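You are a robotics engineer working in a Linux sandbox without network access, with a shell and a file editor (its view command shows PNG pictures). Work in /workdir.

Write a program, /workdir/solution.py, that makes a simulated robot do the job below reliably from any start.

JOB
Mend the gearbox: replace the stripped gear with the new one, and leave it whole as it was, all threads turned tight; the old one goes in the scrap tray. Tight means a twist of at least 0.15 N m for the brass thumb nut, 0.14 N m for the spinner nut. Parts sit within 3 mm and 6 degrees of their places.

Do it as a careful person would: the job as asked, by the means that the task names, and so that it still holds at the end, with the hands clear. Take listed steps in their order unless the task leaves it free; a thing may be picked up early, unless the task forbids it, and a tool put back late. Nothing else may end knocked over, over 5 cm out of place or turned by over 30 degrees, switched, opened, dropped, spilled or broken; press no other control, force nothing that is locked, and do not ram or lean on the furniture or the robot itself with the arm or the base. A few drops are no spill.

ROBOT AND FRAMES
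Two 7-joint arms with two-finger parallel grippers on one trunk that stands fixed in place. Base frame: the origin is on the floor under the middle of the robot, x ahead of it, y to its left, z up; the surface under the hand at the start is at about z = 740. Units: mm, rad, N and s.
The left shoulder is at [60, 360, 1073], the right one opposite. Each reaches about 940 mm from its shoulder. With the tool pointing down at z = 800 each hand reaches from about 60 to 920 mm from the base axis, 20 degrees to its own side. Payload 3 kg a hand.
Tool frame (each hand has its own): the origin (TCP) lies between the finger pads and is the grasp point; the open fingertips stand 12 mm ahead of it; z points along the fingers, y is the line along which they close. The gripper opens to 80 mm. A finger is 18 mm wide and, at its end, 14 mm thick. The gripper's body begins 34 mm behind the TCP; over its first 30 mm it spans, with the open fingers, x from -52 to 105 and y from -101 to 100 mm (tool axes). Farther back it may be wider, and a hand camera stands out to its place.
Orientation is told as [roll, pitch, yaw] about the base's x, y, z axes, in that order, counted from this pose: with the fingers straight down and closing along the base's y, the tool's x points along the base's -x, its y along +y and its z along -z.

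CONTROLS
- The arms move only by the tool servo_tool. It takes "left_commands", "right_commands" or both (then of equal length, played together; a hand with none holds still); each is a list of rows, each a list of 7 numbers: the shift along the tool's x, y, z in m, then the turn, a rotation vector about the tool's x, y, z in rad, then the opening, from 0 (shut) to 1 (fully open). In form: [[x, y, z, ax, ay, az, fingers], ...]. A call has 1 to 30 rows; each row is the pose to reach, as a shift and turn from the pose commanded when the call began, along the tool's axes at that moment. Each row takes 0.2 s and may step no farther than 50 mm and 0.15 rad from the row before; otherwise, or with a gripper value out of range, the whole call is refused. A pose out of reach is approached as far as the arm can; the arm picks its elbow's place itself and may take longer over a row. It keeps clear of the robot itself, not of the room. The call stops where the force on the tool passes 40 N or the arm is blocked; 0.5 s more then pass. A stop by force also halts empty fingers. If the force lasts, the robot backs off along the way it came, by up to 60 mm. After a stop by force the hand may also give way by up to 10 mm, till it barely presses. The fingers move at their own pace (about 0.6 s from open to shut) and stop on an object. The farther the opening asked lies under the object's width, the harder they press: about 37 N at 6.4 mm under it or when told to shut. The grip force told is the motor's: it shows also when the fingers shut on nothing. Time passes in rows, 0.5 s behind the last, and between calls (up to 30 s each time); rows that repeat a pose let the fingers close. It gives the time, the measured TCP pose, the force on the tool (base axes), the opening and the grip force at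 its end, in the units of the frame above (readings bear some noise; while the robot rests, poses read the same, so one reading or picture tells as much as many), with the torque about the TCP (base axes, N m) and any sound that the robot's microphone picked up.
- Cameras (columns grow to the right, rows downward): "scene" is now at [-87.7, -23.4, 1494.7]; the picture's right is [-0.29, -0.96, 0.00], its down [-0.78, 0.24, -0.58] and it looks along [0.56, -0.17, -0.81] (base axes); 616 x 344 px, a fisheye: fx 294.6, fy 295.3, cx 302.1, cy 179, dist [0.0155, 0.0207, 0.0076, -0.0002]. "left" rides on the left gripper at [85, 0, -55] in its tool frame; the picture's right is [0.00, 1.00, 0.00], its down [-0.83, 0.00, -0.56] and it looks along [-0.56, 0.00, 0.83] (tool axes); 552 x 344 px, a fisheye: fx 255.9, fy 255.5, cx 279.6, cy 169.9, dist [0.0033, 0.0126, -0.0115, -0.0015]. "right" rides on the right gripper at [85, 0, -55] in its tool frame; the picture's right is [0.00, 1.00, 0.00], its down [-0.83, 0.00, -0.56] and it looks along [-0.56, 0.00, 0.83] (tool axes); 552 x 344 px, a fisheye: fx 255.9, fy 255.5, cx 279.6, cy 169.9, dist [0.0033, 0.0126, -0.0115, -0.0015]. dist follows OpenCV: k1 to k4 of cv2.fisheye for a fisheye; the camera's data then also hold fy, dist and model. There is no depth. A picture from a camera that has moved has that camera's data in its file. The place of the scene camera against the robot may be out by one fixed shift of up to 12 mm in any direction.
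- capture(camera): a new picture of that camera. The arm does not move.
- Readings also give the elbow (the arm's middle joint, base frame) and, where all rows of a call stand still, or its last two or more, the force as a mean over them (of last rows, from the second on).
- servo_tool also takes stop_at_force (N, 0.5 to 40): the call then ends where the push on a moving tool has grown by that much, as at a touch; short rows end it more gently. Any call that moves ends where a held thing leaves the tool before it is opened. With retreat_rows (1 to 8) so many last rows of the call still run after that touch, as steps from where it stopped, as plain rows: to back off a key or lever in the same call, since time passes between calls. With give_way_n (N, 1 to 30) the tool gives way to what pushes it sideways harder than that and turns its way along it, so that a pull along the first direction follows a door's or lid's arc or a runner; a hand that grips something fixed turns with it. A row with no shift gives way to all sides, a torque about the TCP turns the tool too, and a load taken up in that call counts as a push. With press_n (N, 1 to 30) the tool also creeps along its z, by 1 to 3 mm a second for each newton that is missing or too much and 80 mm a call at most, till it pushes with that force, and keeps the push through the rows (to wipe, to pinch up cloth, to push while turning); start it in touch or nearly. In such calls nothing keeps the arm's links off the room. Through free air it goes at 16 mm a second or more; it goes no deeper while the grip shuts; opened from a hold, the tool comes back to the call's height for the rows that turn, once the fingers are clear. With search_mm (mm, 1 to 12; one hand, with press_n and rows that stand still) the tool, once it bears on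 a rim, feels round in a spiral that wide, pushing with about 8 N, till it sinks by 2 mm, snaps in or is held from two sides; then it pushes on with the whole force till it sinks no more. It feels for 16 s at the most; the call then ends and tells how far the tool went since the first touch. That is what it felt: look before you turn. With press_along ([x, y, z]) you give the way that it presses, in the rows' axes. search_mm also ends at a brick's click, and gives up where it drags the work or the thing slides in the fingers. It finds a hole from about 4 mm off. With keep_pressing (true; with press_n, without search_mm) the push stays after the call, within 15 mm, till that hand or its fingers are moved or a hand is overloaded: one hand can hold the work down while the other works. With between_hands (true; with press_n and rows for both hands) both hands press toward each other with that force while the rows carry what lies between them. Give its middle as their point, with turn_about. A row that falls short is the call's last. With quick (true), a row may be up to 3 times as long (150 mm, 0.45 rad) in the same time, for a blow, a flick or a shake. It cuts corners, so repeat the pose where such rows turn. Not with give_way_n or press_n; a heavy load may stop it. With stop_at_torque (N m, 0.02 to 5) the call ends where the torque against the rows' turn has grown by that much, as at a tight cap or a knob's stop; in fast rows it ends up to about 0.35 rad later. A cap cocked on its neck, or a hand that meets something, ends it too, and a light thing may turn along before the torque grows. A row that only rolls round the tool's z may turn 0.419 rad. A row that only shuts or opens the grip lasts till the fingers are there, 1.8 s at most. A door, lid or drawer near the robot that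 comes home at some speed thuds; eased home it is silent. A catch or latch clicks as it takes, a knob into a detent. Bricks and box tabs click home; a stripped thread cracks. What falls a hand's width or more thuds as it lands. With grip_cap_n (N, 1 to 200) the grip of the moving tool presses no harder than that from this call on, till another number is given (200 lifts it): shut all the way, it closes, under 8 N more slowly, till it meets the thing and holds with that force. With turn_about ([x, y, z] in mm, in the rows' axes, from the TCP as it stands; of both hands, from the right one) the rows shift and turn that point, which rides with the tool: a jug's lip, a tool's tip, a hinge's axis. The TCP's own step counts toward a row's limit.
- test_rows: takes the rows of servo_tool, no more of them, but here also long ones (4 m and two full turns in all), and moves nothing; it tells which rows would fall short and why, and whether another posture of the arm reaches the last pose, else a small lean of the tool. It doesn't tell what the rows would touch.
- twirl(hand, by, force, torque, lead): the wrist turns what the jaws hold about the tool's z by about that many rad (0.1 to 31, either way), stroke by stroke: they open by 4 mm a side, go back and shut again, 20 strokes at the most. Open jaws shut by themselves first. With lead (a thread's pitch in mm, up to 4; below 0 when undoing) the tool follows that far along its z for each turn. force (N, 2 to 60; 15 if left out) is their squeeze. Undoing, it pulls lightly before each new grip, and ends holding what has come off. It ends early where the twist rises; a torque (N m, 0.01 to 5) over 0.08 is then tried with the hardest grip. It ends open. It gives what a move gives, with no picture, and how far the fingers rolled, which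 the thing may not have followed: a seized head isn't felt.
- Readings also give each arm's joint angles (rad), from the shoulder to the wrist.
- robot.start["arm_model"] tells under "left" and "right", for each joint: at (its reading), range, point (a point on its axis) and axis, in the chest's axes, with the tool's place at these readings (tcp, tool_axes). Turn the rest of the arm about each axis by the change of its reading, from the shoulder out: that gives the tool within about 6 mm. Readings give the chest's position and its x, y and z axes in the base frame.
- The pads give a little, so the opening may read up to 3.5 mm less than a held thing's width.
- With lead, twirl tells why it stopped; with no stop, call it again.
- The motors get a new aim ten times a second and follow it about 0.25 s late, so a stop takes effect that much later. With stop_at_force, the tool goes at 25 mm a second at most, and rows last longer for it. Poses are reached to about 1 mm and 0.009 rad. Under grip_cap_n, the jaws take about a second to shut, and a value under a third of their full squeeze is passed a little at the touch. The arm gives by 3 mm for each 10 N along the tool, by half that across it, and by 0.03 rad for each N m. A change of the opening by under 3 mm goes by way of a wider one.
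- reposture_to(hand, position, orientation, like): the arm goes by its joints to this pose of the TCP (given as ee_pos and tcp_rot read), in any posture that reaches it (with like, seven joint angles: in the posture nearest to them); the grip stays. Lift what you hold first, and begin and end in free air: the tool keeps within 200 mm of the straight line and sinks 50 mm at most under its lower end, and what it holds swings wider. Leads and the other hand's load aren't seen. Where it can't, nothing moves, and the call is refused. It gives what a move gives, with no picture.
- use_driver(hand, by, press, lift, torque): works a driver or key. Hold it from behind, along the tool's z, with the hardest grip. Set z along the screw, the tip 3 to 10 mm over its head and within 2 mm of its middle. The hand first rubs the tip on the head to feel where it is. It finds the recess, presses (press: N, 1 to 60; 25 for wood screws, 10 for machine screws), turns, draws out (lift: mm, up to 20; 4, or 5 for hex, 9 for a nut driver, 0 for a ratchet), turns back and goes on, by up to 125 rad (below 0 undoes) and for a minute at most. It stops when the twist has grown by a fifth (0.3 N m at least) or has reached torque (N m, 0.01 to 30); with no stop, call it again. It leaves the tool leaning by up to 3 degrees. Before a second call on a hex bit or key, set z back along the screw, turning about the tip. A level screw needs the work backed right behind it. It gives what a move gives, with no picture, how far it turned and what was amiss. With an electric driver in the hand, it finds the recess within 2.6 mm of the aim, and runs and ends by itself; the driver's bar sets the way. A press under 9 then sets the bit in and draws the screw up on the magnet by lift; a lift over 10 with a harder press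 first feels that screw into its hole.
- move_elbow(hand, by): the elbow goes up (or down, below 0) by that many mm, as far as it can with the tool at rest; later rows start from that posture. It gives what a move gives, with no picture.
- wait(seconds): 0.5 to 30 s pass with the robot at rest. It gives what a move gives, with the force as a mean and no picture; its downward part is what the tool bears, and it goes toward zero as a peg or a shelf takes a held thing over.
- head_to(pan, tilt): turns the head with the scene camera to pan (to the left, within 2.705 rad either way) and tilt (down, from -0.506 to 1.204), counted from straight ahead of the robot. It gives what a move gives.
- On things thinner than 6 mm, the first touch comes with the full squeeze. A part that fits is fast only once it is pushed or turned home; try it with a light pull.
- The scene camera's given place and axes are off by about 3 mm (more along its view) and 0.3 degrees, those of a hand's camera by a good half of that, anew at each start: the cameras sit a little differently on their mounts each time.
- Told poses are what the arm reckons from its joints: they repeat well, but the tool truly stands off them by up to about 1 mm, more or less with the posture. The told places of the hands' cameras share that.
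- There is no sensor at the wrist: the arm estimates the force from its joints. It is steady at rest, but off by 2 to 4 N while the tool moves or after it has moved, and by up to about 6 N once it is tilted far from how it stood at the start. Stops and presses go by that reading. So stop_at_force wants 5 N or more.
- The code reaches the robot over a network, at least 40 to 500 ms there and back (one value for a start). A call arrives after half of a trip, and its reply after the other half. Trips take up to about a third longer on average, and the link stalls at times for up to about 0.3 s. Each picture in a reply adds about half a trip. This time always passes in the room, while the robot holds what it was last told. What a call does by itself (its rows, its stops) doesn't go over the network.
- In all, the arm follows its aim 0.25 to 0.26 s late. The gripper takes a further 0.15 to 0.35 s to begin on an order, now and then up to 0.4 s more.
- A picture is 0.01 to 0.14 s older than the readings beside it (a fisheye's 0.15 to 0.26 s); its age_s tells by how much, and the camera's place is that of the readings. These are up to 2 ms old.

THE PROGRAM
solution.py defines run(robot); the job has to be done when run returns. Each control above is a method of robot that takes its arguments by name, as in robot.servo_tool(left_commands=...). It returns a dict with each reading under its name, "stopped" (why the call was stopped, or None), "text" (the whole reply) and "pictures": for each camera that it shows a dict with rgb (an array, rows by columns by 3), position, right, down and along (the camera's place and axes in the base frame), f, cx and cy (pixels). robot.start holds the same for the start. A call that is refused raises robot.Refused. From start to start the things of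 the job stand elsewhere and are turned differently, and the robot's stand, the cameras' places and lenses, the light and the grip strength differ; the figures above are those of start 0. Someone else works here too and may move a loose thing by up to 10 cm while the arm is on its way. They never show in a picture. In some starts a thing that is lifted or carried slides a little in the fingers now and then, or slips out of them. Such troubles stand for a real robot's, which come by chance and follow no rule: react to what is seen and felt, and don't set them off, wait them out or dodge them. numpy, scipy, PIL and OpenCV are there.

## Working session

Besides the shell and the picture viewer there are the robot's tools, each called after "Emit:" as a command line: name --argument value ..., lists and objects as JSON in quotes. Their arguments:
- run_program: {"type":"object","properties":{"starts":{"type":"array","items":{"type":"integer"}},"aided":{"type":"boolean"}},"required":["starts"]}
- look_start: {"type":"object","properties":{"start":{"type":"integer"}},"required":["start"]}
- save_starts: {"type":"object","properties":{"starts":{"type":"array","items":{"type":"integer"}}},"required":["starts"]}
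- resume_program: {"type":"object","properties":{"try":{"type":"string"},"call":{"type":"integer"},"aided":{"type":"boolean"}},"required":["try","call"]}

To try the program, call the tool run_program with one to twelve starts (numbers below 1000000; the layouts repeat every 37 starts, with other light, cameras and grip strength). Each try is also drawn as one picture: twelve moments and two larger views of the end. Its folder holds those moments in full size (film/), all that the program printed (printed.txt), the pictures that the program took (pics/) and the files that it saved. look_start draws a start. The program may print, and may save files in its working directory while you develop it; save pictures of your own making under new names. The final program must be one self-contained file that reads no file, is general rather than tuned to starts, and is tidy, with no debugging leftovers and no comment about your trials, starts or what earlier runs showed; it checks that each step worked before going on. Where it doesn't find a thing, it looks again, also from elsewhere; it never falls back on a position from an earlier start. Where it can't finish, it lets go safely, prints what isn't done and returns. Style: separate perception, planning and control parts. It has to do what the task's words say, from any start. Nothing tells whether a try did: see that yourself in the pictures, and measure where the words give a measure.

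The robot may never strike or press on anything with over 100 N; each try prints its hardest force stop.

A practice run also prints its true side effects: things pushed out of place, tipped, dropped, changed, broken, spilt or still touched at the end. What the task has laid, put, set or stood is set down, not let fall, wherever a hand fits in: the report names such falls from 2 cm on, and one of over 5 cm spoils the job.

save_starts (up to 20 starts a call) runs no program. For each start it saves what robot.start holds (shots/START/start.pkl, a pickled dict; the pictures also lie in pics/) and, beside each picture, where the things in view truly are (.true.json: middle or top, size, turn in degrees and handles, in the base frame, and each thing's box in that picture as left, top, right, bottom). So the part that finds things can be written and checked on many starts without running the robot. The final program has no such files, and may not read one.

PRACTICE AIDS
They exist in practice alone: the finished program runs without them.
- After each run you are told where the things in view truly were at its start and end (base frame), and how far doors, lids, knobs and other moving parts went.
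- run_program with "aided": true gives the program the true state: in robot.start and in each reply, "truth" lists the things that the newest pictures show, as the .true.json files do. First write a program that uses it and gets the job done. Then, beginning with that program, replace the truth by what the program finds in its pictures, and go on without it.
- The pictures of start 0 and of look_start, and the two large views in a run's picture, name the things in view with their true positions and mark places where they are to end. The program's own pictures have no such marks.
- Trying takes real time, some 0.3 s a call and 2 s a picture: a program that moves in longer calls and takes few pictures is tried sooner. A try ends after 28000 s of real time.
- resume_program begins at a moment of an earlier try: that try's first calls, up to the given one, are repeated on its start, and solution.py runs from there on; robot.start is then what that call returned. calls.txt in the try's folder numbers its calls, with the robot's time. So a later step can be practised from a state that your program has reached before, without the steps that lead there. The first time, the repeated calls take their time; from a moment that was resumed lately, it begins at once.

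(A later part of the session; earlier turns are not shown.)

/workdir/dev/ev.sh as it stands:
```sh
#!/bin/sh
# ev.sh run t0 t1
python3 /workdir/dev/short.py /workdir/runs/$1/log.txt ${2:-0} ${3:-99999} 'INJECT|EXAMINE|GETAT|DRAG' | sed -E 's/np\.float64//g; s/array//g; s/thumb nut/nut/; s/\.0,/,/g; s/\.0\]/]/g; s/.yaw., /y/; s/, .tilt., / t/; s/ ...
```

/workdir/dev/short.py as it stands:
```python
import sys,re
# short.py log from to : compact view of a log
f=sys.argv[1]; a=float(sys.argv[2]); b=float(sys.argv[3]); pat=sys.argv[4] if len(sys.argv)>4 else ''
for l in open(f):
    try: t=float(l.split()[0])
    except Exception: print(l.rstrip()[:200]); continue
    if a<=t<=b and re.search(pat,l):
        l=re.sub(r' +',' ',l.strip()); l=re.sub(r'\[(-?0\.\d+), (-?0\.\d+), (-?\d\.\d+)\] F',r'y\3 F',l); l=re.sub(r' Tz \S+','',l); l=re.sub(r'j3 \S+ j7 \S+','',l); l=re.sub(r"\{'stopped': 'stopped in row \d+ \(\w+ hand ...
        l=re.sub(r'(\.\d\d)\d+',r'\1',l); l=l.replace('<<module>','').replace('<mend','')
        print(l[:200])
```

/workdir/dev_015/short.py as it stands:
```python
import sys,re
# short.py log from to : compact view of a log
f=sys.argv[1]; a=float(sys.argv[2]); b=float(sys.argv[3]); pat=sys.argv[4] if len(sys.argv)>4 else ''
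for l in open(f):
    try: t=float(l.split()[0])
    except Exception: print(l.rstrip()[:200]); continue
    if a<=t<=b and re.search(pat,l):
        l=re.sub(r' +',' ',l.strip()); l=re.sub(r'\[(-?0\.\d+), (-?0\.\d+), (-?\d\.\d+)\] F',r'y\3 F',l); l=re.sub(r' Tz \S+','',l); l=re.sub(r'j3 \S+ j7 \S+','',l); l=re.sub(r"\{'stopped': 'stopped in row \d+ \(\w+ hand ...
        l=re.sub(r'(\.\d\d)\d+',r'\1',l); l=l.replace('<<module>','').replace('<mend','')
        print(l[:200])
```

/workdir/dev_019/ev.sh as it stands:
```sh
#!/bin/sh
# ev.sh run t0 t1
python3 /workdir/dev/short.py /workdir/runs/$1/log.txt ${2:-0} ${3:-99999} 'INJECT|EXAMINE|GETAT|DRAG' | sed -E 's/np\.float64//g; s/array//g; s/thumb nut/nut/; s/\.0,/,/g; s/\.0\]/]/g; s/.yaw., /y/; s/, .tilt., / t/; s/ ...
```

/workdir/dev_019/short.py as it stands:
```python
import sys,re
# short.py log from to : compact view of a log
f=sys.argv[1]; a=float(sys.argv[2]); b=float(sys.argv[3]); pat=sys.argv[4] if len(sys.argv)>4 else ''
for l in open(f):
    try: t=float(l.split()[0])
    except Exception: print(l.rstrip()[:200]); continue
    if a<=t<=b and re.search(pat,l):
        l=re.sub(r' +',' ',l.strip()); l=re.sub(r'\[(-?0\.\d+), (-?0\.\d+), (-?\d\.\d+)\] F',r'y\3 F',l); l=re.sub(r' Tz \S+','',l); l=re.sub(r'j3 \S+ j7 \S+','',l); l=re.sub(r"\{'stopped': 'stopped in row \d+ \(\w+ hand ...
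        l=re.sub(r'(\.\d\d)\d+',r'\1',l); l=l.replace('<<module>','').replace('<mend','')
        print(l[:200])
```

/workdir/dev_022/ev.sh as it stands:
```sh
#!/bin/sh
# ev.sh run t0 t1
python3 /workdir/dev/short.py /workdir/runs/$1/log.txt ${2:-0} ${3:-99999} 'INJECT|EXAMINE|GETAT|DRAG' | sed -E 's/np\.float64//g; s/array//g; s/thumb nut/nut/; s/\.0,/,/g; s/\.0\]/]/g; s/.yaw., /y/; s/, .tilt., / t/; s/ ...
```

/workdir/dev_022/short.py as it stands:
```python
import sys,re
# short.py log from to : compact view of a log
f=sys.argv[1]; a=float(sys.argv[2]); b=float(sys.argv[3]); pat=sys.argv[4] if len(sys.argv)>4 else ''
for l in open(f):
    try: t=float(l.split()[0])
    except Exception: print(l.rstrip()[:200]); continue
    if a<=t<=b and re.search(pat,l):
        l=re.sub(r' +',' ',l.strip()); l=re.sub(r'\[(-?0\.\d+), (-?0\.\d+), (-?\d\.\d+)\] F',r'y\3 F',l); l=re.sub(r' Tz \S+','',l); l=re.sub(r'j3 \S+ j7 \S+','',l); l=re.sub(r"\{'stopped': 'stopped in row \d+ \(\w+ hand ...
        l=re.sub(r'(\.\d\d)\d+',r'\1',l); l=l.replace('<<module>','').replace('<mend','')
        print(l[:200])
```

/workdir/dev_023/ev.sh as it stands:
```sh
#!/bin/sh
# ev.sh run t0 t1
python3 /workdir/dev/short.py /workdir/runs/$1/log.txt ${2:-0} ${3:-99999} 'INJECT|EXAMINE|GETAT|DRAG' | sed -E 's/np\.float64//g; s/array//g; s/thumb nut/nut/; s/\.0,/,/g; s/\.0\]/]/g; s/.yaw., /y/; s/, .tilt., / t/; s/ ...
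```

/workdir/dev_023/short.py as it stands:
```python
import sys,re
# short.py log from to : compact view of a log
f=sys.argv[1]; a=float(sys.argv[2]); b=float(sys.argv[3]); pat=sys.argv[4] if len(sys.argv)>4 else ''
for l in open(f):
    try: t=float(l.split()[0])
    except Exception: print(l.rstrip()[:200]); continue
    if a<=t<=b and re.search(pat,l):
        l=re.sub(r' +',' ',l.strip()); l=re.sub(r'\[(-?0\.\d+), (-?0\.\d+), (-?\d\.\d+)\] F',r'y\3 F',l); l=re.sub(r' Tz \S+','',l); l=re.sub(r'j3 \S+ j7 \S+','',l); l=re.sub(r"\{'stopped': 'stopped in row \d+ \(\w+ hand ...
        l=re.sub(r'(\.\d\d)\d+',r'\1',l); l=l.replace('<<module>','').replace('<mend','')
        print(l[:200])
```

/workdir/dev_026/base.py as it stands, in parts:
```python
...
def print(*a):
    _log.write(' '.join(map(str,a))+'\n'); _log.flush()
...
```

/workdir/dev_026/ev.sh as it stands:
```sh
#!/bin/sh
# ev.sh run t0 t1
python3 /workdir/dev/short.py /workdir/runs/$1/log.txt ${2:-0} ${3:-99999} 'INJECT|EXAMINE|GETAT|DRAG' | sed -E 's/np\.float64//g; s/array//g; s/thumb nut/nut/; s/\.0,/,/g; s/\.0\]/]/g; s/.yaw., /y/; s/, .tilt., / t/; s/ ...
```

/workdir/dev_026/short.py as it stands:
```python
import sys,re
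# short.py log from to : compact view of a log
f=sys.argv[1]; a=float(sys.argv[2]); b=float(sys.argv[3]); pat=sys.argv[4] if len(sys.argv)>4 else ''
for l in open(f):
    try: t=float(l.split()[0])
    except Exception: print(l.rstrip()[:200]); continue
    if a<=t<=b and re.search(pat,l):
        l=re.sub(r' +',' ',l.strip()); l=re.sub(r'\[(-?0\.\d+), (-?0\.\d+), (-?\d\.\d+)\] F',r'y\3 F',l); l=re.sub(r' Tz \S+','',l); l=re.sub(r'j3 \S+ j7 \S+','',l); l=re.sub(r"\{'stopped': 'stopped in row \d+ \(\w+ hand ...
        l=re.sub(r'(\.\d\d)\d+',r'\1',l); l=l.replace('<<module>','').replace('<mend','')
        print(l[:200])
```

```bash
cd /workdir; for s in 96 118 129 116 94; do echo "== $s"; sh dev/ev.sh 029_start$s | head -30; done
```

```text
== 96
463.7 GETAT stripped gear [659. 60. 740.] lean 0 side 1 pitch -10 turn 0
509.9 GETAT new gear [639.0 168.5 740. ] lean 0 side 1 pitch 0 turn 0
527.3 INJECT new gear [696.2 251.1 921.7 ] ['carry', 'slide_on']
572.1 EXAMINE new gear [634.2 245.2 747. ] True [631.3 245.9 740. ] yaw 30 lean 0 slope 0 TRUE ([631, 244, 763], y-40 t0)
572.1 GETAT new gear [631.3 245.9 740. ] lean 0 side 1 pitch 0 turn 0
597.2 INJECT new gear [723.3 251.2 921.2 ] ['carry', 'slide_on']
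639.1 EXAMINE new gear [752.6 249.9 811. ] True [748.9 249.9 807. ] yaw 52 lean 0 slope 0 astray TRUE ([915, -79, 17], y-13 t117)
639.1 GETAT new gear [748.9 249.9 807. ] lean 0 side 1 pitch 0 turn 0
677.8 EXAMINE new gear [751.9 249.8 811. ] True [749.0 248.3 807. ] yaw 52 lean 0 slope 0 astray TRUE ([915, -79, 17], y-13 t117)
677.8 GETAT new gear [749.0 248.3 807. ] lean 0 side 1 pitch 0 turn 0
717.0 EXAMINE new gear [752.3 249.0 811. ] True [748.7 249.0 807. ] yaw 52 lean 0 slope 0 astray TRUE ([915, -79, 17], y-13 t117)
732.9 DRAG Pose(pos=([775.7, 283.7, 865. ]), yaw=-4.4e-16, pitch=(0.0), roll=0.0) [792.7 249.6 865. ]
754.8 EXAMINE new gear [752.7 249.3 811. ] True [749.1 249.3 807. ] yaw 1 lean 0 slope 0 astray TRUE ([915, -79, 17], y-13 t117)
754.8 GETAT new gear [749.1 249.3 807. ] lean 0 side 1 pitch 0 turn 0
793.9 EXAMINE new gear [752.7 249.9 811. ] True [749.1 249.9 807. ] yaw 1 lean 0 slope 0 astray TRUE ([915, -79, 17], y-13 t117)
793.9 GETAT new gear [749.1 249.9 807. ] lean 0 side 1 pitch 0 turn 0
832.4 EXAMINE new gear [752.4 249.4 811. ] True [748.8 248.7 807. ] yaw 1 lean 0 slope 0 astray TRUE ([915, -79, 17], y-13 t117)
845.4 DRAG Pose(pos=([792.8, 249.3, 865. ]), yaw=0, pitch=(0.0), roll=0.0) [792.8 249.3 865. ]
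867.6 EXAMINE new gear [752.5 249.8 811. ] True [749.6 249.0 807. ] yaw 1 lean 0 slope 0 astray TRUE ([915, -79, 17], y-13 t117)
867.6 GETAT new gear [749.6 249.0 807. ] lean 0 side 1 pitch 0 turn 0
905.6 EXAMINE new gear [752.1 249.7 811. ] True [749.2 249.7 807. ] yaw 1 lean 0 slope 0 astray TRUE ([915, -79, 17], y-13 t117)
905.6 GETAT new gear [749.2 249.7 807. ] lean 0 side 1 pitch 0 turn 0
944.8 EXAMINE new gear [752.5 249.5 811. ] True [748.9 248.8 807. ] yaw 1 lean 0 slope 0 astray TRUE ([915, -79, 17], y-13 t117)
957.7 DRAG Pose(pos=([792.9, 249.4, 865. ]), yaw=0, pitch=(0.0), roll=0.0) [792.9 249.4 865. ]
979.8 EXAMINE new gear [752.9 249.9 811. ] True [749.3 249.1 807. ] yaw 1 lean 0 slope 0 astray TRUE ([915, -79, 17], y-13 t117)
979.8 GETAT new gear [749.3 249.1 807. ] lean 0 side 1 pitch 0 turn 0
1018.2 EXAMINE new gear [752.2 249.4 811. ] True [749.3 249.4 807. ] yaw 1 lean 0 slope 0 astray TRUE ([915, -79, 17], y-13 t117)
1018.2 GETAT new gear [749.3 249.4 807. ] lean 0 side 1 pitch 0 turn 0
1057.2 EXAMINE new gear [752.6 249.7 811. ] True [749.0 249. 807. ] yaw 1 lean 0 slope 0 astray TRUE ([915, -79, 17], y-13 t117)
1070.3 DRAG Pose(pos=([793.0, 249.6 , 865. ]), yaw=-4.4e-16, pitch=(0.0), roll=0.0) [793.0 249.6 865. ]
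== 118
109.8 INJECT spinner nut [625.6 415.2 771.6] ['lower']
228.1 INJECT first nut [622.0 416.1 803. ] ['carry']
380.1 INJECT second nut [750.5 94.2 859. ] ['carry']
413.3 INJECT second nut [623.6 355.2 772.5] ['lower']
473.6 INJECT stripped gear [634.0 73.0 832.4 ] ['carry']
503.6 EXAMINE stripped gear [660.3 35.4 747. ] True [653.8 44.1 740. ] yaw 291 lean 119 slope 0 astray TRUE ([659, 28, 757], y-179 t116)
549.0 EXAMINE stripped gear [655.7 34.9 747. ] True [652.8 44.4 740. ] yaw 291 lean 119 slope 0 astray TRUE ([659, 28, 757], y-179 t116)
549.0 GETAT stripped gear [652.8 44.4 740. ] lean 119 side -1 pitch -35 turn 180
620.3 EXAMINE stripped gear [624.7 -44.7 747. ] True [626.1 -46.9 740. ] yaw 329 lean 0 slope 0 TRUE ([625, -47, 763], y-60 t0)
665.1 EXAMINE stripped gear [623.2 -44.0 747. ] True [626.1 -46.9 740. ] yaw 329 lean 0 slope 0 TRUE ([625, -47, 763], y-60 t0)
665.1 GETAT stripped gear [626.1 -46.9 740. ] lean 0 side -1 pitch 0 turn 0
686.2 INJECT stripped gear [624.2 -46.1 802.5 ] ['carry']
720.8 EXAMINE stripped gear [622.6 -43.3 747. ] True [625.5 -46.2 740. ] yaw 318 lean 0 slope 0 TRUE ([625, -47, 763], y-60 t0)
763.4 EXAMINE stripped gear [622.1 -44.2 747. ] True [625.0 -46.4 740. ] yaw 318 lean 0 slope 0 TRUE ([625, -47, 763], y-60 t0)
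763.4 GETAT stripped gear [625.0 -46.4 740. ] lean 0 side -1 pitch 0 turn 0
807.0 GETAT new gear [625.0 92.8 740. ] lean 0 side 1 pitch 0 turn 0
846.5 GETAT guard [743.8 437.9 757. ] lean 0 side 1 pitch 0 turn 0
== 129
249.1 INJECT first nut [722.6 194.7 859. ] ['carry']
357.2 EXAMINE first nut [ 710.3 -400.2 747. ] False TRUE ([750, 94, 837], y-90 t0)
386.6 EXAMINE first nut [ 766.7 -405.0 747. ] False TRUE ([750, 94, 837], y-90 t0)
415.8 EXAMINE first nut [ 653.3 -404.7 747. ] False TRUE ([750, 94, 837], y-90 t0)
569.4 INJECT stripped gear [749.8 150.1 885.8] ['detach']
593.2 INJECT stripped gear [613.5 148.5 826.8 ] ['carry']
643.1 EXAMINE stripped gear [608.2 147.9 747. ] True [610.4 148.6 754. ] yaw -31 lean 0 slope 0 TRUE ([610, 148, 763], y-86 t0)
678.8 EXAMINE stripped gear [607.1 148.6 747. ] True [610. 148.6 754. ] yaw -31 lean 0 slope 0 TRUE ([610, 148, 763], y-86 t0)
678.8 GETAT stripped gear [610. 148.6 754. ] lean 0 side 1 pitch 0 turn 0
699.3 INJECT stripped gear [624.3 122.7 827.8 ] ['carry']
750.2 EXAMINE stripped gear [625.9 112.3 747. ] True [628.8 113.8 740. ] yaw -42 lean 0 slope 0 TRUE ([629, 114, 763], y-97 t0)
785.1 EXAMINE stripped gear [624.5 115.2 747. ] True [628.8 113.8 740. ] yaw -42 lean 0 slope 0 TRUE ([629, 114, 763], y-97 t0)
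785.1 GETAT stripped gear [628.8 113.8 740. ] lean 0 side 1 pitch 0 turn 0
823.8 GETAT new gear [600.4 35.7 740. ] lean 0 side 1 pitch 0 turn 0
868.2 GETAT guard [743.7 435.8 757. ] lean 0 side 1 pitch 0 turn 0
991.7 EXAMINE first nut [ 710.8 -403.1 747. ] False TRUE ([623, 354, 756], y-36 t0)
1021.0 EXAMINE first nut [ 767.8 -401.6 747. ] False TRUE ([623, 354, 756], y-36 t0)
== 116
110.4 INJECT spinner nut [614.0 97.9 803.3] ['carry']
160.9 EXAMINE spinner nut [609.2 98.9 747. ] True [615.2 98.3 740. ] yaw 1 lean 0 slope 0 TRUE ([614, 98, 756], y32 t0)
160.9 GETAT spinner nut [615.2 98.3 740. ] lean 0 side 1 pitch 0 turn 0
319.6 INJECT first nut [623.0 425.2 770.1] ['lower']
422.8 INJECT second nut [614.0 97.9 813. ] ['carry']
471.1 EXAMINE second nut [605.6 97.7 747. ] True [608.6 96.5 740. ] yaw 19 lean 0 slope 0 TRUE ([608, 97, 747], y65 t0)
471.1 GETAT second nut [608.6 96.5 740. ] lean 0 side 1 pitch 0 turn 0
559.8 INJECT stripped gear [620.6 71.0 831.6 ] ['carry']
592.5 EXAMINE stripped gear [620.3 55.5 747. ] True [621.7 56.9 748. ] yaw -37 lean 0 slope 0 TRUE ([621, 60, 767], y-108 t8)
642.0 EXAMINE stripped gear [618.8 57.9 747. ] True [621.7 57.2 748. ] yaw -37 lean 0 slope 0 TRUE ([621, 60, 767], y-108 t8)
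642.0 GETAT stripped gear [621.7 57.2 748. ] lean 0 side -1 pitch 0 turn 0
690.0 GETAT new gear [617.3 12.0 740. ] lean 0 side 1 pitch 0 turn 0
704.9 INJECT new gear [616.8 40.9 826.4 ] ['carry', 'slide_on']
749.1 EXAMINE new gear [616.6 49.4 747. ] True [621. 46.5 740. ] yaw 40 lean 0 slope 0 TRUE ([620, 47, 763], y-117 t0)
749.1 GETAT new gear [621. 46.5 740. ] lean 0 side 1 pitch 0 turn 0
802.0 GETAT guard [745.1 387.2 757. ] lean 0 side 1 pitch 0 turn 0
843.3 GETAT first nut [619.0 425.2 749. ] lean 0 side 1 pitch 0 turn 0
884.5 EXAMINE first nut [633.9 398.5 747. ] True [634.5 399.1 749. ] yaw 47 lean 0 slope 0 TRUE ([634, 399, 756], y51 t0)
884.5 GETAT first nut [634.5 399.1 749. ] lean 0 side 1 pitch 0 turn 0
909.8 INJECT first nut [630. 210. 790.3] ['lower']
956.8 EXAMINE first nut [627.8 210.2 747. ] True [631.4 209.6 740. ] yaw -22 lean 0 slope 0 TRUE ([631, 210, 747], y-18 t0)
956.8 GETAT first nut [631.4 209.6 740. ] lean 0 side 1 pitch 0 turn 0
978.6 INJECT first nut [723.4 144.4 868. ] ['carry', 'start_thread']
1025.3 EXAMINE first nut [702.4 153.9 811. ] False TRUE ([617, 306, 756], y44 t0)
1088.6 EXAMINE first nut [708.9 119.9 811. ] False TRUE ([617, 306, 756], y44 t0)
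1126.2 EXAMINE first nut [ 710.3 -453.3 747. ] False TRUE ([722, 143, 755], y136 t0)
1154.2 EXAMINE first nut [ 765.7 -447.9 747. ] False TRUE ([722, 143, 755], y136 t0)
1182.6 EXAMINE first nut [ 652.7 -453.5 747. ] False TRUE ([722, 143, 755], y136 t0)
== 94
249.8 INJECT first nut [616.4 259.0 803. ] ['carry']
285.6 EXAMINE first nut [611.6 276.9 747. ] False TRUE ([557, 195, 747], y35 t0)
316.1 EXAMINE first nut [559.5 205.6 747. ] True [557.1 196.0 740. ] yaw 46 lean 0 slope 0 TRUE ([557, 195, 747], y35 t0)
316.1 GETAT first nut [557.1 196.0 740. ] lean 0 side 1 pitch 0 turn 0
478.2 EXAMINE second nut [610.7 201.0 747. ] True [613.1 198.0 740. ] yaw 45 lean 0 slope 0 TRUE ([613, 197, 747], y63 t0)
478.2 GETAT second nut [613.1 198.0 740. ] lean 0 side 1 pitch 0 turn 0
497.1 INJECT second nut [623.1 404.6 803.2 ] ['carry']
532.0 EXAMINE second nut [623.7 404.5 747. ] True [623.7 405.1 749. ] yaw 106 lean 0 slope 0 TRUE ([623, 405, 756], y123 t0)
532.0 GETAT second nut [623.7 405.1 749. ] lean 0 side 1 pitch 0 turn 0
558.5 INJECT second nut [727.1 464.6 928. ] ['carry']
593.3 EXAMINE second nut [730.0 465.2 747. ] True [730.6 465.8 749. ] yaw 70 lean 0 slope 0 TRUE ([730, 465, 756], y86 t0)
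593.3 GETAT second nut [730.6 465.8 749. ] lean 0 side 1 pitch -10 turn 0
633.0 GETAT second nut [629. 315. 740.] lean 0 side 1 pitch 0 turn 0
724.3 INJECT stripped gear [750.4 200.5 907.7] ['detach']
765.9 INJECT stripped gear [614.9 199.9 826.8 ] ['carry']
831.7 EXAMINE stripped gear [620.5 200.1 747. ] True [624.8 202.3 740. ] yaw -28 lean 0 slope 0 TRUE ([624, 201, 763], y-88 t0)
879.1 EXAMINE stripped gear [620.5 202.8 747. ] True [624.8 202.0 740. ] yaw -28 lean 0 slope 0 TRUE ([624, 201, 763], y-88 t0)
879.1 GETAT stripped gear [624.8 202.0 740. ] lean 0 side -1 pitch -10 turn 0
942.9 EXAMINE stripped gear [616.3 200.0 747. ] True [622.1 202.2 740. ] yaw -32 lean 0 slope 0 TRUE ([622, 201, 763], y-73 t0)
990.5 EXAMINE stripped gear [618.2 202.6 747. ] True [622.5 201.9 740. ] yaw -32 lean 0 slope 0 TRUE ([622, 201, 763], y-73 t0)
990.5 GETAT stripped gear [622.5 201.9 740. ] lean 0 side -1 pitch -10 turn 0
1015.8 INJECT stripped gear [765.5 -18.4 827.3 ] ['carry']
1052.6 EXAMINE stripped gear [834.1 -6.2 747. ] True [823.9 -12.0 744. ] yaw 14 lean 119 slope 0 astray TRUE ([841, -9, 761], y-68 t117)
1071.2 GETAT new gear [616.3 -60.9 740. ] lean 0 side 1 pitch 0 turn 0
1118.1 GETAT guard [745.4 485.2 757. ] lean 0 side 1 pitch 0 turn 0
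1160.3 EXAMINE guard [745.6 482.0 747. ] True [745.7 483.9 758.0] yaw -90 lean 0 slope -0 astray TRUE ([744, 486, 761], y-90 t0)
1160.3 GETAT guard [745.7 483.9 758.0] lean 0 side 1 pitch 0 turn 0
1203.8 EXAMINE guard [745.7 480.9 747. ] True [745.6 483.8 757.7] yaw -90 lean 0 slope 0 astray TRUE ([744, 486, 761], y-90 t0)
1227.6 DRAG Pose(pos=([745.6, 483.8, 777.7]), yaw=-1.1e-16, pitch=(0.0), roll=0.0) [785.6 483.8 769. ]
```

```bash
cd /workdir && cat dev/falls.py; python3 dev/falls.py runs/029_* 2>&1 | tail -30
```

```text
import json,glob,re,sys,numpy as np
KEY={'first':'thumb','second':'thumb','spinner':'spinner','new':'new gear','stripped':'stripped','guard':'guard','propeller':'slow flyer','nut':'thumb','thumb':'thumb','gear':'guard','propelle':'slow flyer'}
rows=[]
for d in sorted(glob.glob('/workdir/runs/0*_start*')):
    try: L=open(d+'/log.txt').read().split('\n'); M=[json.loads(l) for l in open(d+'/meta.jsonl')]
    except Exception: continue
    for i,l in enumerate(L):
        m=re.match(r'\s*([\d.]+) INJECT (\w+)[^\[]*\[([^\]]*)\]',l); real=False
        if m: t,key,p=float(m[1]),KEY[m[2]],[float(v) for v in m[3].split()]
        elif 'left the tool' in l:
            mm=re.match(r'\s*([\d.]+) .*? [lr] \[([^\]]*)\]',l)
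            if not mm: continue
            t,p,real,key=float(mm[1]),[float(v) for v in mm[2].split()],True,None
            for k in range(i-1,max(i-8,0),-1):
                n=re.findall(r'\{(\w+)[^\[\}]*\[([^\]]*)\]',L[k])
                if n:
                    key=KEY.get(min(n,key=lambda a:np.linalg.norm([float(v) for v in a[1].split()]))[0]); break
        else: continue
        if key in('guard','slow flyer',None): continue
        before=[x for x in M if x['time']<t and 'truth' in x]
        for x in [x for x in M if x['time']>t and 'truth' in x][:6]:
            c=[q for q in x['truth'] if key in q['name'] and 'centre' in q]
            if key=='thumb':
                if len(c)<2: continue
                c2=[q for q in c if not (q['tilt']==0 and abs(q['centre'][2]-756)<1.5) and not(q['tilt']==0 and 836<q['centre'][2]<839)]
                c=c2 or c
            if c:
                q=min(c,key=lambda q:np.linalg.norm(np.array(q['centre'][:2])-p[:2]))
                rows.append((key,d.split('/')[-1],'real' if real else 'inj',np.round(p).astype(int),np.round(np.array(q['centre'])-[p[0],p[1],0]).astype(int),q['tilt'])); break
for k in ('thumb','spinner','new gear','stripped'):
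    R=[r for r in rows if r[0]==k]
    print(k,len(R),'floor',sum(r[4][2]<700 for r in R), 'real', sum(r[2]=='real' for r in R))
    for r in sorted(R,key=lambda r:-np.hypot(*r[4][:2]))[:14]: print('  ',*r[1:])
    print('   dists',sorted(int(np.hypot(*r[4][:2])) for r in R))
   019_start7 inj [750 150 877] [ -91 -180  914] 1
   019_start7 inj [750 150 928] [ -91 -180  914] 1
   029_start114 inj [750 100 899] [ -89 -176  913] 0
   019_start4 inj [750 200 895] [-135 -141  913] 0
   019_start15 inj [750 250 894] [-134 -131  914] 0
   029_start123 inj [800 100 889] [-111 -146  914] 0
   029_start88 inj [750 150 897] [-120 -120  914] 0
   020_start10 inj [750 250 922] [-151   35  912] 0
   029_start120 inj [750  99 890] [-119  -99  914] 0
   029_start120 inj [750  99 869] [-119  -99  914] 0
   020_start10 inj [750 250 882] [-150   35  914] 0
   020_start22 inj [750 250 915] [-150   20  913] 0
   019_start6 inj [750 150 920] [-150    0  913] 0
   dists [0, 0, 0, 0, 1, 1, 1, 1, 2, 2, 5, 5, 6, 7, 7, 7, 8, 8, 10, 11, 12, 20, 21, 34, 37, 38, 56, 57, 65, 79, 79, 85, 120, 135, 142, 145, 147, 150, 151, 154, 154, 154, 155, 169, 183, 187, 195, 197, 201, 201, 381]
stripped 31 floor 0 real 7
   029_start94 real [561 140 827] [ 61  61 763] 0
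   020_start10 inj [621 173 826] [ 46 -62 761] 117
   029_start94 inj [766 -18 827] [ 75   9 761] 117
   019_start16 inj [697  18 853] [-50 -36 761] 109
   029_start118 inj [634  73 832] [ 25 -45 757] 116
   019_start6 real [750 106 879] [  0  44 831] 0
   018_start43 real [621 137 827] [ 42  13 763] 0
   023_start13 real [800  57 872] [  0  43 831] 0
   029_start118 real [660 -30 811] [-35 -17 763] 0
   019_start15 inj [696 249 922] [-36   4 763] 0
   026_start94 real [615  76 826] [ -9 -19 763] 0
   029_start116 inj [621  71 832] [  0 -11 767] 8
   029_start129 inj [624 123 828] [  5  -9 763] 0
   029_start94 inj [615 200 827] [  9   1 763] 0
   dists [0, 0, 0, 0, 0, 0, 0, 0, 1, 2, 4, 4, 5, 5, 5, 6, 7, 9, 10, 11, 21, 36, 38, 43, 43, 44, 51, 61, 75, 77, 86]
```

```bash
cd /workdir && python3 dev/short.py runs/029_start94/log.txt 1110 1300 | cut -c1-190
```

```text
1111.5 #487 feel_down<press_home<attach l [751.1 199.6 868. ] y-0.22 F [-1.1, -0.9, 0.6] w 9.1 g0  STOP the force on the tool changed 
1112.5 #488 feel_down<press_home<attach l [751.1 199.9 867.9] y-0.22 F [-0.8, -1.7, 3.9] w 9.4 g1 
1113.6 #489 feel_down<press_home<attach l [751. 199.9 868. ] y-0.22 F [-0.7, -0.8, 0.9] w 9.1 g0 
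1115.1 #490 travel<locate<get_at l [750.9 199.6 927.7] y-0.22 F [-1.0, -0.9, 0.6] w 9.1 g0 
1118.1 #491 travel<locate<get_at l [742.8 485.6 927.5] y-1.57 F [-1.3, -0.5, 1.0] w 79.9 g0 
1118.1 #492 capture left look<look<locate<get_at
1118.1 GETAT guard [745.48 485.25 757. ] lean 0 side 1 pitch 0 turn 0
1120.1 #493 travel<pick_up<take l [745.5 466. 928.6] y-1.56 F [-1.2, -0.1, 1.6] w 79.9 g0 
1121.5 #494 travel<pick_up<take l [745.6 465.8 870.3] y-1.56 F [-2.3, -0.8, 1.2] w 79.9 g0 
1121.5 #495 capture left look<look<pick_up<take
1124.2 #496 pick_up<take<fit l [746. 440.4 870. ] y-1.56 F [-1.2, -0.7, 1.0] w 49.9 g0 
1125.8 #497 pick_up<take<fit l [746.5 440.7 799.4] y-1.56 F [-2.5, -0.1, 0.6] w 49.9 g0 
1128.1 #498 feel_down<pick_up<take l [745.9 441.1 772.9] y-1.56 F [-1.5, -0.2, 0.5] w 49.9 g0 
1129.4 #499 feel_down<pick_up<take l [745.7 440.8 769.2] y-1.56 F [-1.8, -0.7, 0.6] w 49.9 g0 
1131.6 #500 grip<pick_up<take l [745.8 440.7 769.4] y-1.56 F [-1.0, -0.3, 0.5] w 39.4 g44 
1133.0 #501 grip<pick_up<take l [745.7 440.7 769.4] y-1.56 F [-1.1, -0.4, 0.6] w 39.4 g44 
1134.5 #502 release<grip<pick_up l [745.7 440.7 769.4] y-1.56 F [-1.4, -0.5, 0.5] w 50.4 g0 
1134.5 MISHAP the fingers did not close on the guard
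1136.5 #503 travel<locate<get_at l [745.6 441.2 927.3] y-1.56 F [-2.3, -1.4, -0.8] w 50.4 g0 
1138.0 #504 travel<locate<get_at l [746. 483.5 927.9] y-1.56 F [-0.4, -2.2, -0.1] w 79.9 g0 
1138.0 #505 capture left look<look<locate<get_at
1144.2 #506 travel<examine<track_down l [733.6 420.7 927.5] y1.38 F [-1.2, -0.8, 0.2] w 79.9 g0 
1145.7 #507 travel<examine<track_down l [733. 419.6 876.9] y1.37 F [-1.4, -2.2, 0.0] w 79.9 g0 
1145.7 #508 capture left look<look<examine<track_down
1147.6 #509 travel<examine<track_down l [733.2 419.6 928.4] y1.37 F [-1.0, -1.4, 0.2] w 79.9 g0 
1151.6 #510 travel<examine<track_down l [698.5 524.1 928.3] y-0.73 F [0.0, -1.0, 0.8] w 79.9 g0 
1153.0 #511 travel<examine<track_down l [698. 523.9 876.3] y-0.72 F [-0.8, -1.0, -0.3] w 79.9 g0 
1153.0 #512 capture left look<look<examine<track_down
1154.9 #513 travel<examine<track_down l [698.8 523.9 928.8] y-0.72 F [0.0, -0.9, 1.7] w 79.9 g0 
1159.0 #514 travel<examine<track_down l [805.7 501.9 927.1] y-2.82 F [-1.2, -1.9, 0.5] w 79.9 g0 
1160.3 #515 travel<examine<track_down l [805.6 502.2 877.5] y-2.82 F [-1.4, 0.1, 1.3] w 79.9 g0 
1160.3 #516 capture left look<look<examine<track_down
1160.3 EXAMINE guard [745.63 482.02 747. ] True [745.73 483.97 758.03] yaw -90 lean 0 slope -0 astray TRUE ([744.0, 486.0, 761.0], 'yaw', -90.0, 'tilt', 0)
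1160.3 GETAT guard [745.73 483.97 758.03] lean 0 side 1 pitch 0 turn 0
1163.6 #517 travel<pick_up<take l [805.5 502.5 927.6] y-2.82 F [-1.0, -0.5, -0.4] w 79.9 g0 
1166.7 #518 travel<pick_up<take l [745.9 439.4 927.6] y-1.56 F [-1.6, -1.0, 1.3] w 49.9 g0 
1168.6 #519 travel<pick_up<take l [745.7 440.5 800.2] y-1.56 F [-1.3, -0.4, 1.3] w 49.9 g0 
1170.9 #520 feel_down<pick_up<take l [745.9 439.9 773. ] y-1.56 F [-1.3, -0.6, 0.7] w 49.9 g0 
1172.1 #521 feel_down<pick_up<take l [745.9 440. 769.6] y-1.56 F [-0.4, -0.8, 0.9] w 49.9 g0 
1174.1 #522 grip<pick_up<take l [745.8 439.9 769.9] y-1.57 F [-0.8, -2.0, 0.6] w 39.4 g44 
1175.7 #523 grip<pick_up<take l [745.8 439.9 769.9] y-1.57 F [-0.8, -1.8, 0.7] w 39.4 g44 
1177.1 #524 release<grip<pick_up l [745.8 439.9 769.9] y-1.57 F [-0.7, -1.3, 0.7] w 50.4 g0 
1177.1 MISHAP the fingers did not close on the guard
1179.1 #525 travel<locate<get_at l [745.7 439.1 928.5] y-1.57 F [-1.1, -0.9, -0.4] w 50.4 g0 
1181.0 #526 travel<locate<get_at l [745.9 484.3 928.1] y-1.56 F [-1.7, -0.5, 0.1] w 79.9 g0 
1181.0 #527 capture left look<look<locate<get_at
1187.5 #528 travel<examine<track_down l [732.9 419. 927.6] y1.37 F [-0.6, -0.1, 0.7] w 79.9 g0 
1189.0 #529 travel<examine<track_down l [732.9 418.9 876.2] y1.37 F [-1.3, -0.6, 0.2] w 79.9 g0 
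1189.0 #530 capture left look<look<examine<track_down
1190.9 #531 travel<examine<track_down l [733.4 418.3 928.4] y1.37 F [-0.2, -0.3, -0.4] w 79.9 g0 
1195.0 #532 travel<examine<track_down l [698.8 523.7 928.2] y-0.73 F [-0.4, -0.7, -0.9] w 79.9 g0 
1196.6 #533 travel<examine<track_down l [698. 523.1 876.8] y-0.71 F [-0.6, -1.0, 0.8] w 79.9 g0 
1196.6 #534 capture left look<look<examine<track_down
1198.4 #535 travel<examine<track_down l [698.8 522.5 927.6] y-0.72 F [-1.5, -0.4, -0.6] w 79.9 g0 
1202.5 #536 travel<examine<track_down l [805.7 500.9 928.6] y-2.82 F [-2.1, 0.2, 1.0] w 79.9 g0 
1203.8 #537 travel<examine<track_down l [806.5 500.9 876.7] y-2.82 F [-1.2, -0.4, 0.9] w 79.9 g0 
1203.8 #538 capture left look<look<examine<track_down
1203.8 EXAMINE guard [745.73 480.94 747. ] True [745.64 483.86 757.79] yaw -90 lean 0 slope 0 astray TRUE ([744.0, 486.0, 761.0], 'yaw', -90.0, 'tilt', 0)
1207.2 #539 travel<drag<slide l [805.6 501.1 928.1] y-2.82 F [-1.4, -0.7, -1.0] w 79.9 g0 
1212.5 #540 travel<drag<slide l [745.9 483.7 927.8] y0.00 F [-0.4, -0.9, 1.7] w 4.6 g0 
1214.5 #541 travel<drag<slide l [745.7 484.4 803. ] y-0.00 F [-0.1, -0.9, 0.6] w 4.6 g0 
1218.1 #542 feel_down<drag<slide l [746.2 483.9 778.5] y0.0 F [-0.5, -1.1, 0.6] w 4.6 g0  STOP the force on the tool changed 
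1219.1 #543 feel_down<drag<slide l [745.9 483.6 778.4] y-0.00 F [-1.0, -1.0, 4.7] w 4.6 g0 
1220.1 #544 feel_down<drag<slide l [745.9 483.5 778.5] y-0.00 F [-0.4, -0.8, 1.0] w 4.6 g0 
1226.5 #545 drag<slide<get_at l [785.7 483.6 771.1] y0.0 F [-0.7, -0.4, -0.7] w 4.6 g0 
1227.6 #546 drag<slide<get_at l [785.5 483.6 780.3] y-0.00 F [-1.1, -0.8, -0.6] w 4.6 g0 
1227.6 DRAG Pose(pos=array([745.64, 483.87, 777.79]), yaw=-1.11e-16, pitch=np.float64(0.0), roll=0.0) [785.64 483.86 769. ]
1229.4 #547 travel<locate<get_at l [785.3 483.5 927.9] y0.0 F [-1.5, -0.8, 0.2] w 4.6 g0 
1231.2 #548 travel<locate<get_at l [785.7 483.6 927.9] y-1.58 F [-1.3, -0.4, 1.2] w 79.9 g0 
1231.2 #549 capture left look<look<locate<get_at
1237.4 #550 travel<examine<track_down l [771.8 421.5 928. ] y1.37 F [-1.6, -0.7, -0.5] w 79.9 g0 
1239.0 #551 travel<examine<track_down l [771.7 420.9 877. ] y1.37 F [-1.6, -1.5, 0.7] w 79.9 g0 
1239.0 #552 capture left look<look<examine<track_down
1241.0 #553 travel<examine<track_down l [771.6 421. 928.7] y1.37 F [-1.1, -1.5, 1.8] w 79.9 g0 
1245.0 #554 travel<examine<track_down l [736.9 525.9 927.7] y-0.73 F [-1.7, -1.6, 0.4] w 79.9 g0 
1246.4 #555 travel<examine<track_down l [736.3 525.6 877.3] y-0.73 F [-0.6, -0.6, 1.5] w 79.9 g0 
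1246.4 #556 capture left look<look<examine<track_down
1248.4 #557 travel<examine<track_down l [737.3 525.3 927.6] y-0.73 F [-1.4, -0.4, -0.2] w 79.9 g0 
1252.6 #558 travel<examine<track_down l [838. 504.1 926.9] y-2.71 F [-1.2, -0.6, -0.3] w 79.9 g0 
1252.6 MISHAP the left hand was stopped: it fell short
1253.6 #559 travel<locate<get_at l [837.6 504. 928.7] y-2.71 F [-1.3, -1.0, -0.2] w 79.9 g0 
1256.5 #560 travel<locate<get_at l [785.6 483.4 928.8] y-1.56 F [-1.2, -0.7, -0.4] w 79.9 g0 
1256.5 #561 capture left look<look<locate<get_at
1262.7 #562 travel<examine<track_down l [770.8 420.4 928.1] y1.37 F [-0.4, -0.9, 0.4] w 79.9 g0 
1264.2 #563 travel<examine<track_down l [771.2 421. 877.1] y1.36 F [-1.8, -1.1, 1.4] w 79.9 g0 
1264.2 #564 capture left look<look<examine<track_down
1266.1 #565 travel<examine<track_down l [770.9 420.8 928. ] y1.36 F [-1.7, -1.2, 0.6] w 79.9 g0 
1270.1 #566 travel<examine<track_down l [736.3 525.3 927.7] y-0.73 F [-3.0, -2.1, 0.6] w 79.9 g0 
1271.5 #567 travel<examine<track_down l [735.8 525.1 876.6] y-0.73 F [-2.1, -2.2, 2.0] w 79.9 g0 
1271.5 #568 capture left look<look<examine<track_down
1273.5 #569 travel<examine<track_down l [736.6 525.2 927.7] y-0.73 F [-2.3, -1.6, 0.2] w 79.9 g0 
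1277.7 #570 travel<examine<track_down l [838.6 502.8 928.1] y-2.75 F [-1.8, -0.2, 0.3] w 79.9 g0 
1277.7 MISHAP the left hand was stopped: it fell short
1280.3 #571 travel<locate<get_at l [786. 483.8 927.4] y-1.57 F [-1.8, -1.1, 1.3] w 79.9 g0 
1280.3 #572 capture left look<look<locate<get_at
1286.6 #573 travel<examine<track_down l [770.8 421.2 927.6] y1.37 F [-1.0, 0.2, 0.6] w 79.9 g0 
1288.0 #574 travel<examine<track_down l [771.3 420.5 877.3] y1.36 F [-2.5, -1.3, 0.7] w 79.9 g0 
1288.0 #575 capture left look<look<examine<track_down
1290.0 #576 travel<examine<track_down l [771.6 421.5 928.4] y1.36 F [-2.7, -0.5, 0.1] w 79.9 g0 
1294.0 #577 travel<examine<track_down l [737.1 525.7 928.3] y-0.73 F [-2.4, -1.0, -0.4] w 79.9 g0 
1295.4 #578 travel<examine<track_down l [737. 525.6 876.8] y-0.73 F [-0.5, -1.3, 1.4] w 79.9 g0 
1295.4 #579 capture left look<look<examine<track_down
1297.3 #580 travel<examine<track_down l [737.1 526.1 928.3] y-0.73 F [-2.1, -1.6, 0.2] w 79.9 g0 
```

```bash
cd /workdir && python3 dev/short.py runs/029_start118/log.txt 220 262 | cut -c1-190; grep -n "limit" runs/029_start118/log.txt | cut -c1-300
```

```text
224.4 #97 grip<unscrew<detach l [750.1 206.7 849.7] y3.06 F [-0.3, 1.2, 0.3] w 22.1 g31  {nut [-0.1 -0.7 -7.7] y175 t0}
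227.3 #98 unscrew<detach<take l [750. 206.3 850. ] y1.28 F [-0.2, -0.2, 0.0] w 22.1 g32  {nut [ 0. -0.3 -8. ] y73 t0}
228.1 #99 pulls_free<unscrew<detach l [749.9 206.3 852. ] y1.28 F [-0.7, -0.4, -0.6] w 22.1 g31  {nut [ 0.1 -0.3 -8. ] y73 t0}
228.1 INJECT first thumb nut [622.02 416.16 803. ] ['carry']
233.6 #100 carry<hover<lay_on l [623.1 474.6 802. ] y0.72 F [0.2, 0.6, 0.2] w 28.1 g0 
235.1 #101 carry<hover<lay_on l [623.1 474.6 802.1] y0.72 F [0.3, 0.4, 0.4] w 0.0 g24  {'heard': 'thud, thud, thud'}
236.7 #102 check_load<carry<hover l [623.1 474.5 802.1] y0.72 F [0.1, 0.5, 0.2] w 0.0 g23 
237.9 #103 release<check_load<carry l [623.1 474.5 802.1] y0.72 F [0.1, 0.4, 0.2] w 37.0 g0 
237.9 MISHAP the first thumb nut has left the fingers
239.7 #104 travel<locate<get_at l [623.2 474.5 928.2] y0.72 F [0.5, 1.1, 0.8] w 37.0 g0 
241.4 #105 travel<locate<get_at l [623.3 474.7 927.8] y0.20 F [-0.4, 0.8, 0.8] w 79.9 g0 
241.4 #106 capture left look<look<locate<get_at
243.9 #107 travel<locate<get_at l [623.2 474.8 928. ] y-1.37 F [-2.0, 0.6, 0.3] w 79.9 g0 
243.9 #108 capture left look<look<locate<get_at
247.9 #109 travel<locate<get_at l [763.1 474.9 977.5] y0.16 F [-0.4, -0.1, -0.2] w 79.9 g0 
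247.9 #110 capture left look<look<locate<get_at
252.0 #111 travel<locate<get_at l [763. 474.8 978. ] y-2.99 F [-0.4, 1.2, 0.4] w 79.9 g0 
252.0 #112 capture left look<look<locate<get_at
259.2 #113 travel<locate<get_at l [621.9 614.2 978.7] y0.43 F [-0.7, 0.2, 0.5] w 79.9 g0 
259.2 #114 capture left look<look<locate<get_at
164:  381.5 #160 carry<hover<lay_on l [740.   99.3 864.4] [-0.03, -0.002, 1.135] F [-1.0, 0.3, 1.8] Tz 0.14 w 36.0 g1 j3 -0.2 j7 1.4  {'stopped': 'stopped in row 4 (left hand): the force on the tool passed its limit at 50 N (the readings', 'stops so far': '1, the hardest at 50 N', 'stopped in row 4 
```

```bash
cd /workdir && grep -n "#56[0-9]\|#558" runs/029_start94/log.txt | cut -c1-220 | head -3; python3 dev/falls.py 2>&1 | grep -A5 -E "^(thumb|spinner)"| cut -c1-200; python3 dev/falls.py 2>&1 | grep -E "^new gear"; python3 dev/short.py runs/029_start116/log.txt 975 1110 'capture|EXAM|INJ|MISH' | cut -c1-150; ls runs/029_start116/pics | tail -40 | head -20; cat dev/evalex.py; cat dev/state.py
```

```text
598: 1252.6 #558 travel<examine<track_down l [838.  504.1 926.9] [0.002, 0.0, -2.718] F [-1.2, -0.6, -0.3] Tz -0.03 w 79.9 g0 j3 1.6 j7 -3.2  
601: 1256.5 #560 travel<locate<get_at l [785.6 483.4 928.8] [0.0, 0.002, -1.566] F [-1.2, -0.7, -0.4] Tz -0.14 w 79.9 g0 j3 1.5 j7 -2.2  
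602: 1256.5 #561 capture left look<look<locate<get_at
thumb 95 floor 4 real 15
   029_start129 inj [723 195 859] [-3170   417    12] 90
   023_start5 real [615  98 810] [-547 -813   12] 90
   029_start118 inj [624 355 773] [-527  799   12] 90
   029_start118 inj [622 416 803] [-525  738   12] 90
   029_start135 inj [624 525 773] [   3 -429  747] 0
--
spinner 41 floor 0 real 3
   029_start114 inj [696 100 898] [-99  -6 756] 0
   019_start0 inj [611  98 807] [ 58  59 751] 115
   020_start0 inj [612  96 830] [  2  65 751] 115
   029_start123 inj [667 128 802] [ -3 -59 751] 115
   029_start112 inj [617 277 836] [ -4 -39 756] 0
new gear 51 floor 1 real 10
978.6 INJECT first thumb nut [723.45 144.41 868. ] ['carry', 'start_thread']
990.5 MISHAP the first thumb nut has left the fingers
1003.2 MISHAP the fingers did not close on the first thumb nut
1006.4 #476 capture left look<look<locate<get_at
1011.3 #479 capture left look<look<examine<track_down
1018.2 #483 capture left look<look<examine<track_down
1025.3 #487 capture left look<look<examine<track_down
1025.3 EXAMINE first thumb nut [702.46 153.94 811. ] False TRUE ([617.0, 306.0, 756.0], 'yaw', 44.0, 'tilt', 0)
1030.8 #490 capture left look<look<locate<get_at
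1035.2 #492 capture left look<look<locate<get_at
1039.3 #494 capture left look<look<locate<get_at
1046.7 #496 capture left look<look<locate<get_at
1051.0 #498 capture left look<look<locate<get_at
1057.8 #500 capture left look<look<locate<get_at
1061.8 #502 capture left look<look<locate<get_at
1068.8 #504 capture left look<look<locate<get_at
1074.7 #507 capture left look<look<examine<track_down
1081.6 #511 capture left look<look<examine<track_down
1088.6 #515 capture left look<look<examine<track_down
1088.6 EXAMINE first thumb nut [708.99 119.91 811. ] False TRUE ([617.0, 306.0, 756.0], 'yaw', 44.0, 'tilt', 0)
1093.1 #518 capture left look<look<locate<get_at
1101.0 #520 capture left look<look<locate<get_at
547_left.json
547_left.png
549_left.json
549_left.png
551_left.json
551_left.png
553_left.json
553_left.png
555_left.json
555_left.png
557_left.json
557_left.png
560_left.json
560_left.png
565_left.json
565_left.png
569_left.json
569_left.png
572_left.json
572_left.png
# evalex.py runs... : redo every logged EXAMINE offline and compare with the truth
import sys,re,os; sys.path.insert(0,'/workdir/dev')
from triples import *
KEY={'first':NUTS[0],'second':NUTS[1],'spinner':SPINNER,'new':NEW_GEAR,'stripped':OLD_GEAR,'guard':GUARD,'propeller':PROPELLER}
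TN={'new gear':NEW_GEAR,'gear guard':GUARD,'slow flyer propeller':PROPELLER,'brass thumb nut':NUTS[0],'spinner nut':SPINNER,'stripped gear':OLD_GEAR,'scrap tray':TRAY,'drive parts board':BOARD}
LEAN=lambda t:np.degrees(t.kind.lean+t.kind.roll+abs(t.slope))
def world(d):
    M=[json.loads(l) for l in open(d+'/meta.jsonl')]
    g=next(t for m in M for t in m.get('truth',[]) if t['name']=='gear guard')
    stand=Thing(STAND,at(g['centre'],TABLE),QUARTER+wrap(np.radians(g['yaw'])-QUARTER,np.pi))
    return M,stand
def things_at(M,time):
    seen={}
    for m in M:
        if m['time']>time: break
        T=[t for t in m.get('truth',[]) if t['name'] in TN and 'centre' in t]
        for n in {t['name'] for t in T}:
            L=[t for t in T if t['name']==n]
            if n!='brass thumb nut' or len(L)==2 or n not in seen: seen[n]=L
            else:
                old=sorted(seen[n],key=lambda t:distance(t['centre'],L[0]['centre']))[1:]; seen[n]=L+old
    return [t for L in seen.values() for t in L]
def as_thing(t):
    k=TN[t['name']]; return Thing(k,np.array(t['centre'],float)-UP*(k.height/2),np.radians(t['yaw']+90*(k is BOARD)))
def centre(th):
    A=np.vstack(th.kind.part.pieces); A=np.c_[A,np.ones(len(A))]; return np.array([0,0,th.kind.part.height/2,1])@np.linalg.lstsq(A,np.vstack(th.pieces),rcond=None)[0]
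def cases(d):
    M,stand=world(d)
    E=[l for l in open(d+'/log.txt') if ' EXAMINE ' in l]
    for i,(l,(tr,cam,pts)) in enumerate(zip(E,triples(d))):
        part=KEY[l.split()[2]]; g=np.array(re.search(r'\[([^\]]*)\]',l).group(1).split(),float)
        T=things_at(M,tr[2][1]['time']); name=[n for n,k in TN.items() if k is (NUTS[0] if part in NUTS else part)][0]
        me=min([t for t in T if t['name']==name],key=lambda t:distance(t['centre'],g))
        rest=[stand]+[as_thing(t) for t in T if t is not me]
        yield i,l,part,g,me,rest,tr,cam
if __name__=='__main__':
  for d in sys.argv[1:]:
    for i,l,part,g,me,rest,tr,cam in cases(d):
        real=distance(me['centre'],g)<30
        if part.round and os.environ.get('LONG'): continue
        if part is PROPELLER or part is GUARD: yaw=np.radians(me['yaw']+4)
        else: yaw=0
        guess=Thing(part,g,yaw); terrain=Terrain(rest,BENCH.blank())
        others=[t for t in rest if t.kind.width or t.kind is STAND or (t.kind,part)==(TRAY,GUARD)]
        V=views(tr,cam); table=(BENCH.points(0)[...,0]>520)&(BENCH.points(0)[...,0]<895)
        for v in V: v.confine(table)
        t0=time.time(); lk,th=recognise(V,[*terrain.ledges(guess)] or [(guess,table)],others)
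        c=centre(th)
        was=re.search(r'\] (True|False)',l).group(1); wl=re.search(r'lean (\d+)',l)
        bad=(real and (lk<FAIR_LIKENESS or distance(c,me['centre'])>5 or abs(LEAN(th)-me['tilt'])>15)) or (not real and lk>=FAIR_LIKENESS)
        print('BAD ' if bad else 'ok  ',d[5:],i,part.name,'real' if real else 'false','was',was,wl and wl.group(1),'| lk %.2f lean %.0f'%(lk,LEAN(th)),'err',(c-me['centre']).round(1),'dyaw %.0f'%np.degrees(wrap(th.yaw-np.radians(me['yaw']),np.pi)),'| true',me['centre'],me['tilt'],'%.0fs'%(time.time()-t0),flush=True)
exec(open('/workdir/dev/tp.py').read())
cv2.setNumThreads(1)
L,R=Arm(1,(60,360,1073)),Arm(-1,(60,-360,1073))
class H:
    def __init__(s,arm,v): s.arm=arm; s.v=v
    def travel(s,*a): pass
    def look(s): return s.v
def bench_of(i):
    V=[]
    for h in('left','right'):
        p=pic(f'/workdir/shots/{i}/pics/000_{h}'); V.append(Camera(p,80).view(p,hiding(p,80)))
    b=Bench([H(L,V[0]),H(R,V[1])]); b.survey(); return b
def stripped(b,parts=STRIP_ORDER):
    for part in parts:
        b.things.pop(part); b.things[part]=plan_slot(Hold(L),part,b.things[BOARD],b.terrain())
    return b
def report(b,thing):
    b.note(thing); t0=time.time(); ter=b.terrain(thing.kind.part)
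    pick=plan_pick([L,R],[Hold(L,centred=thing.kind.round)],thing,ter); t1=time.time()
    drag=plan_drag([L,R],thing,b.things[STAND],b.table,ter)
    print(thing.kind.name,thing.pos,'pick',pick and (pick[1].arm.side,np.degrees(pick[1].pitch),pick[1].turn),'drag',drag and (drag[0].side,drag[1][0].pos,np.degrees(drag[1][0].angles),drag[2].pos),'%.1f %.1f'%(t1-t0,time.time()-t1))
    return pick
```

```bash
cd /workdir && ls runs/029_start116/pics | grep png | awk -F_ '$1>470' | tr '\n' ' '; python3 - <<'E'
from PIL import Image
import glob
fs=sorted(f for f in glob.glob('/workdir/runs/029_start116/pics/*.png') if 474<=int(f.split('/')[-1][:3])<=500)
print(fs)
W=Image.new('RGB',(552*3,344*3))
for i,f in enumerate(fs[:9]): W.paste(Image.open(f),(552*(i%3),344*(i//3)))
W.save('/workdir/v/a.png')
E
```

```text
490_left.png 493_left.png 497_left.png 501_left.png 505_left.png 528_left.png 531_left.png 535_left.png 540_left.png 543_left.png 545_left.png 547_left.png 549_left.png 551_left.png 553_left.png 555_left.png 557_left.png 560_left.png 565_left.png 569_left.png 572_left.png 574_left.png 577_left.png 581_left.png 585_left.png 591_left.png 595_left.png 599_left.png 604_left.png 608_left.png 612_left.png ['/workdir/runs/029_start116/pics/490_left.png', '/workdir/runs/029_start116/pics/493_left.png', '/workdir/runs/029_start116/pics/497_left.png']
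```

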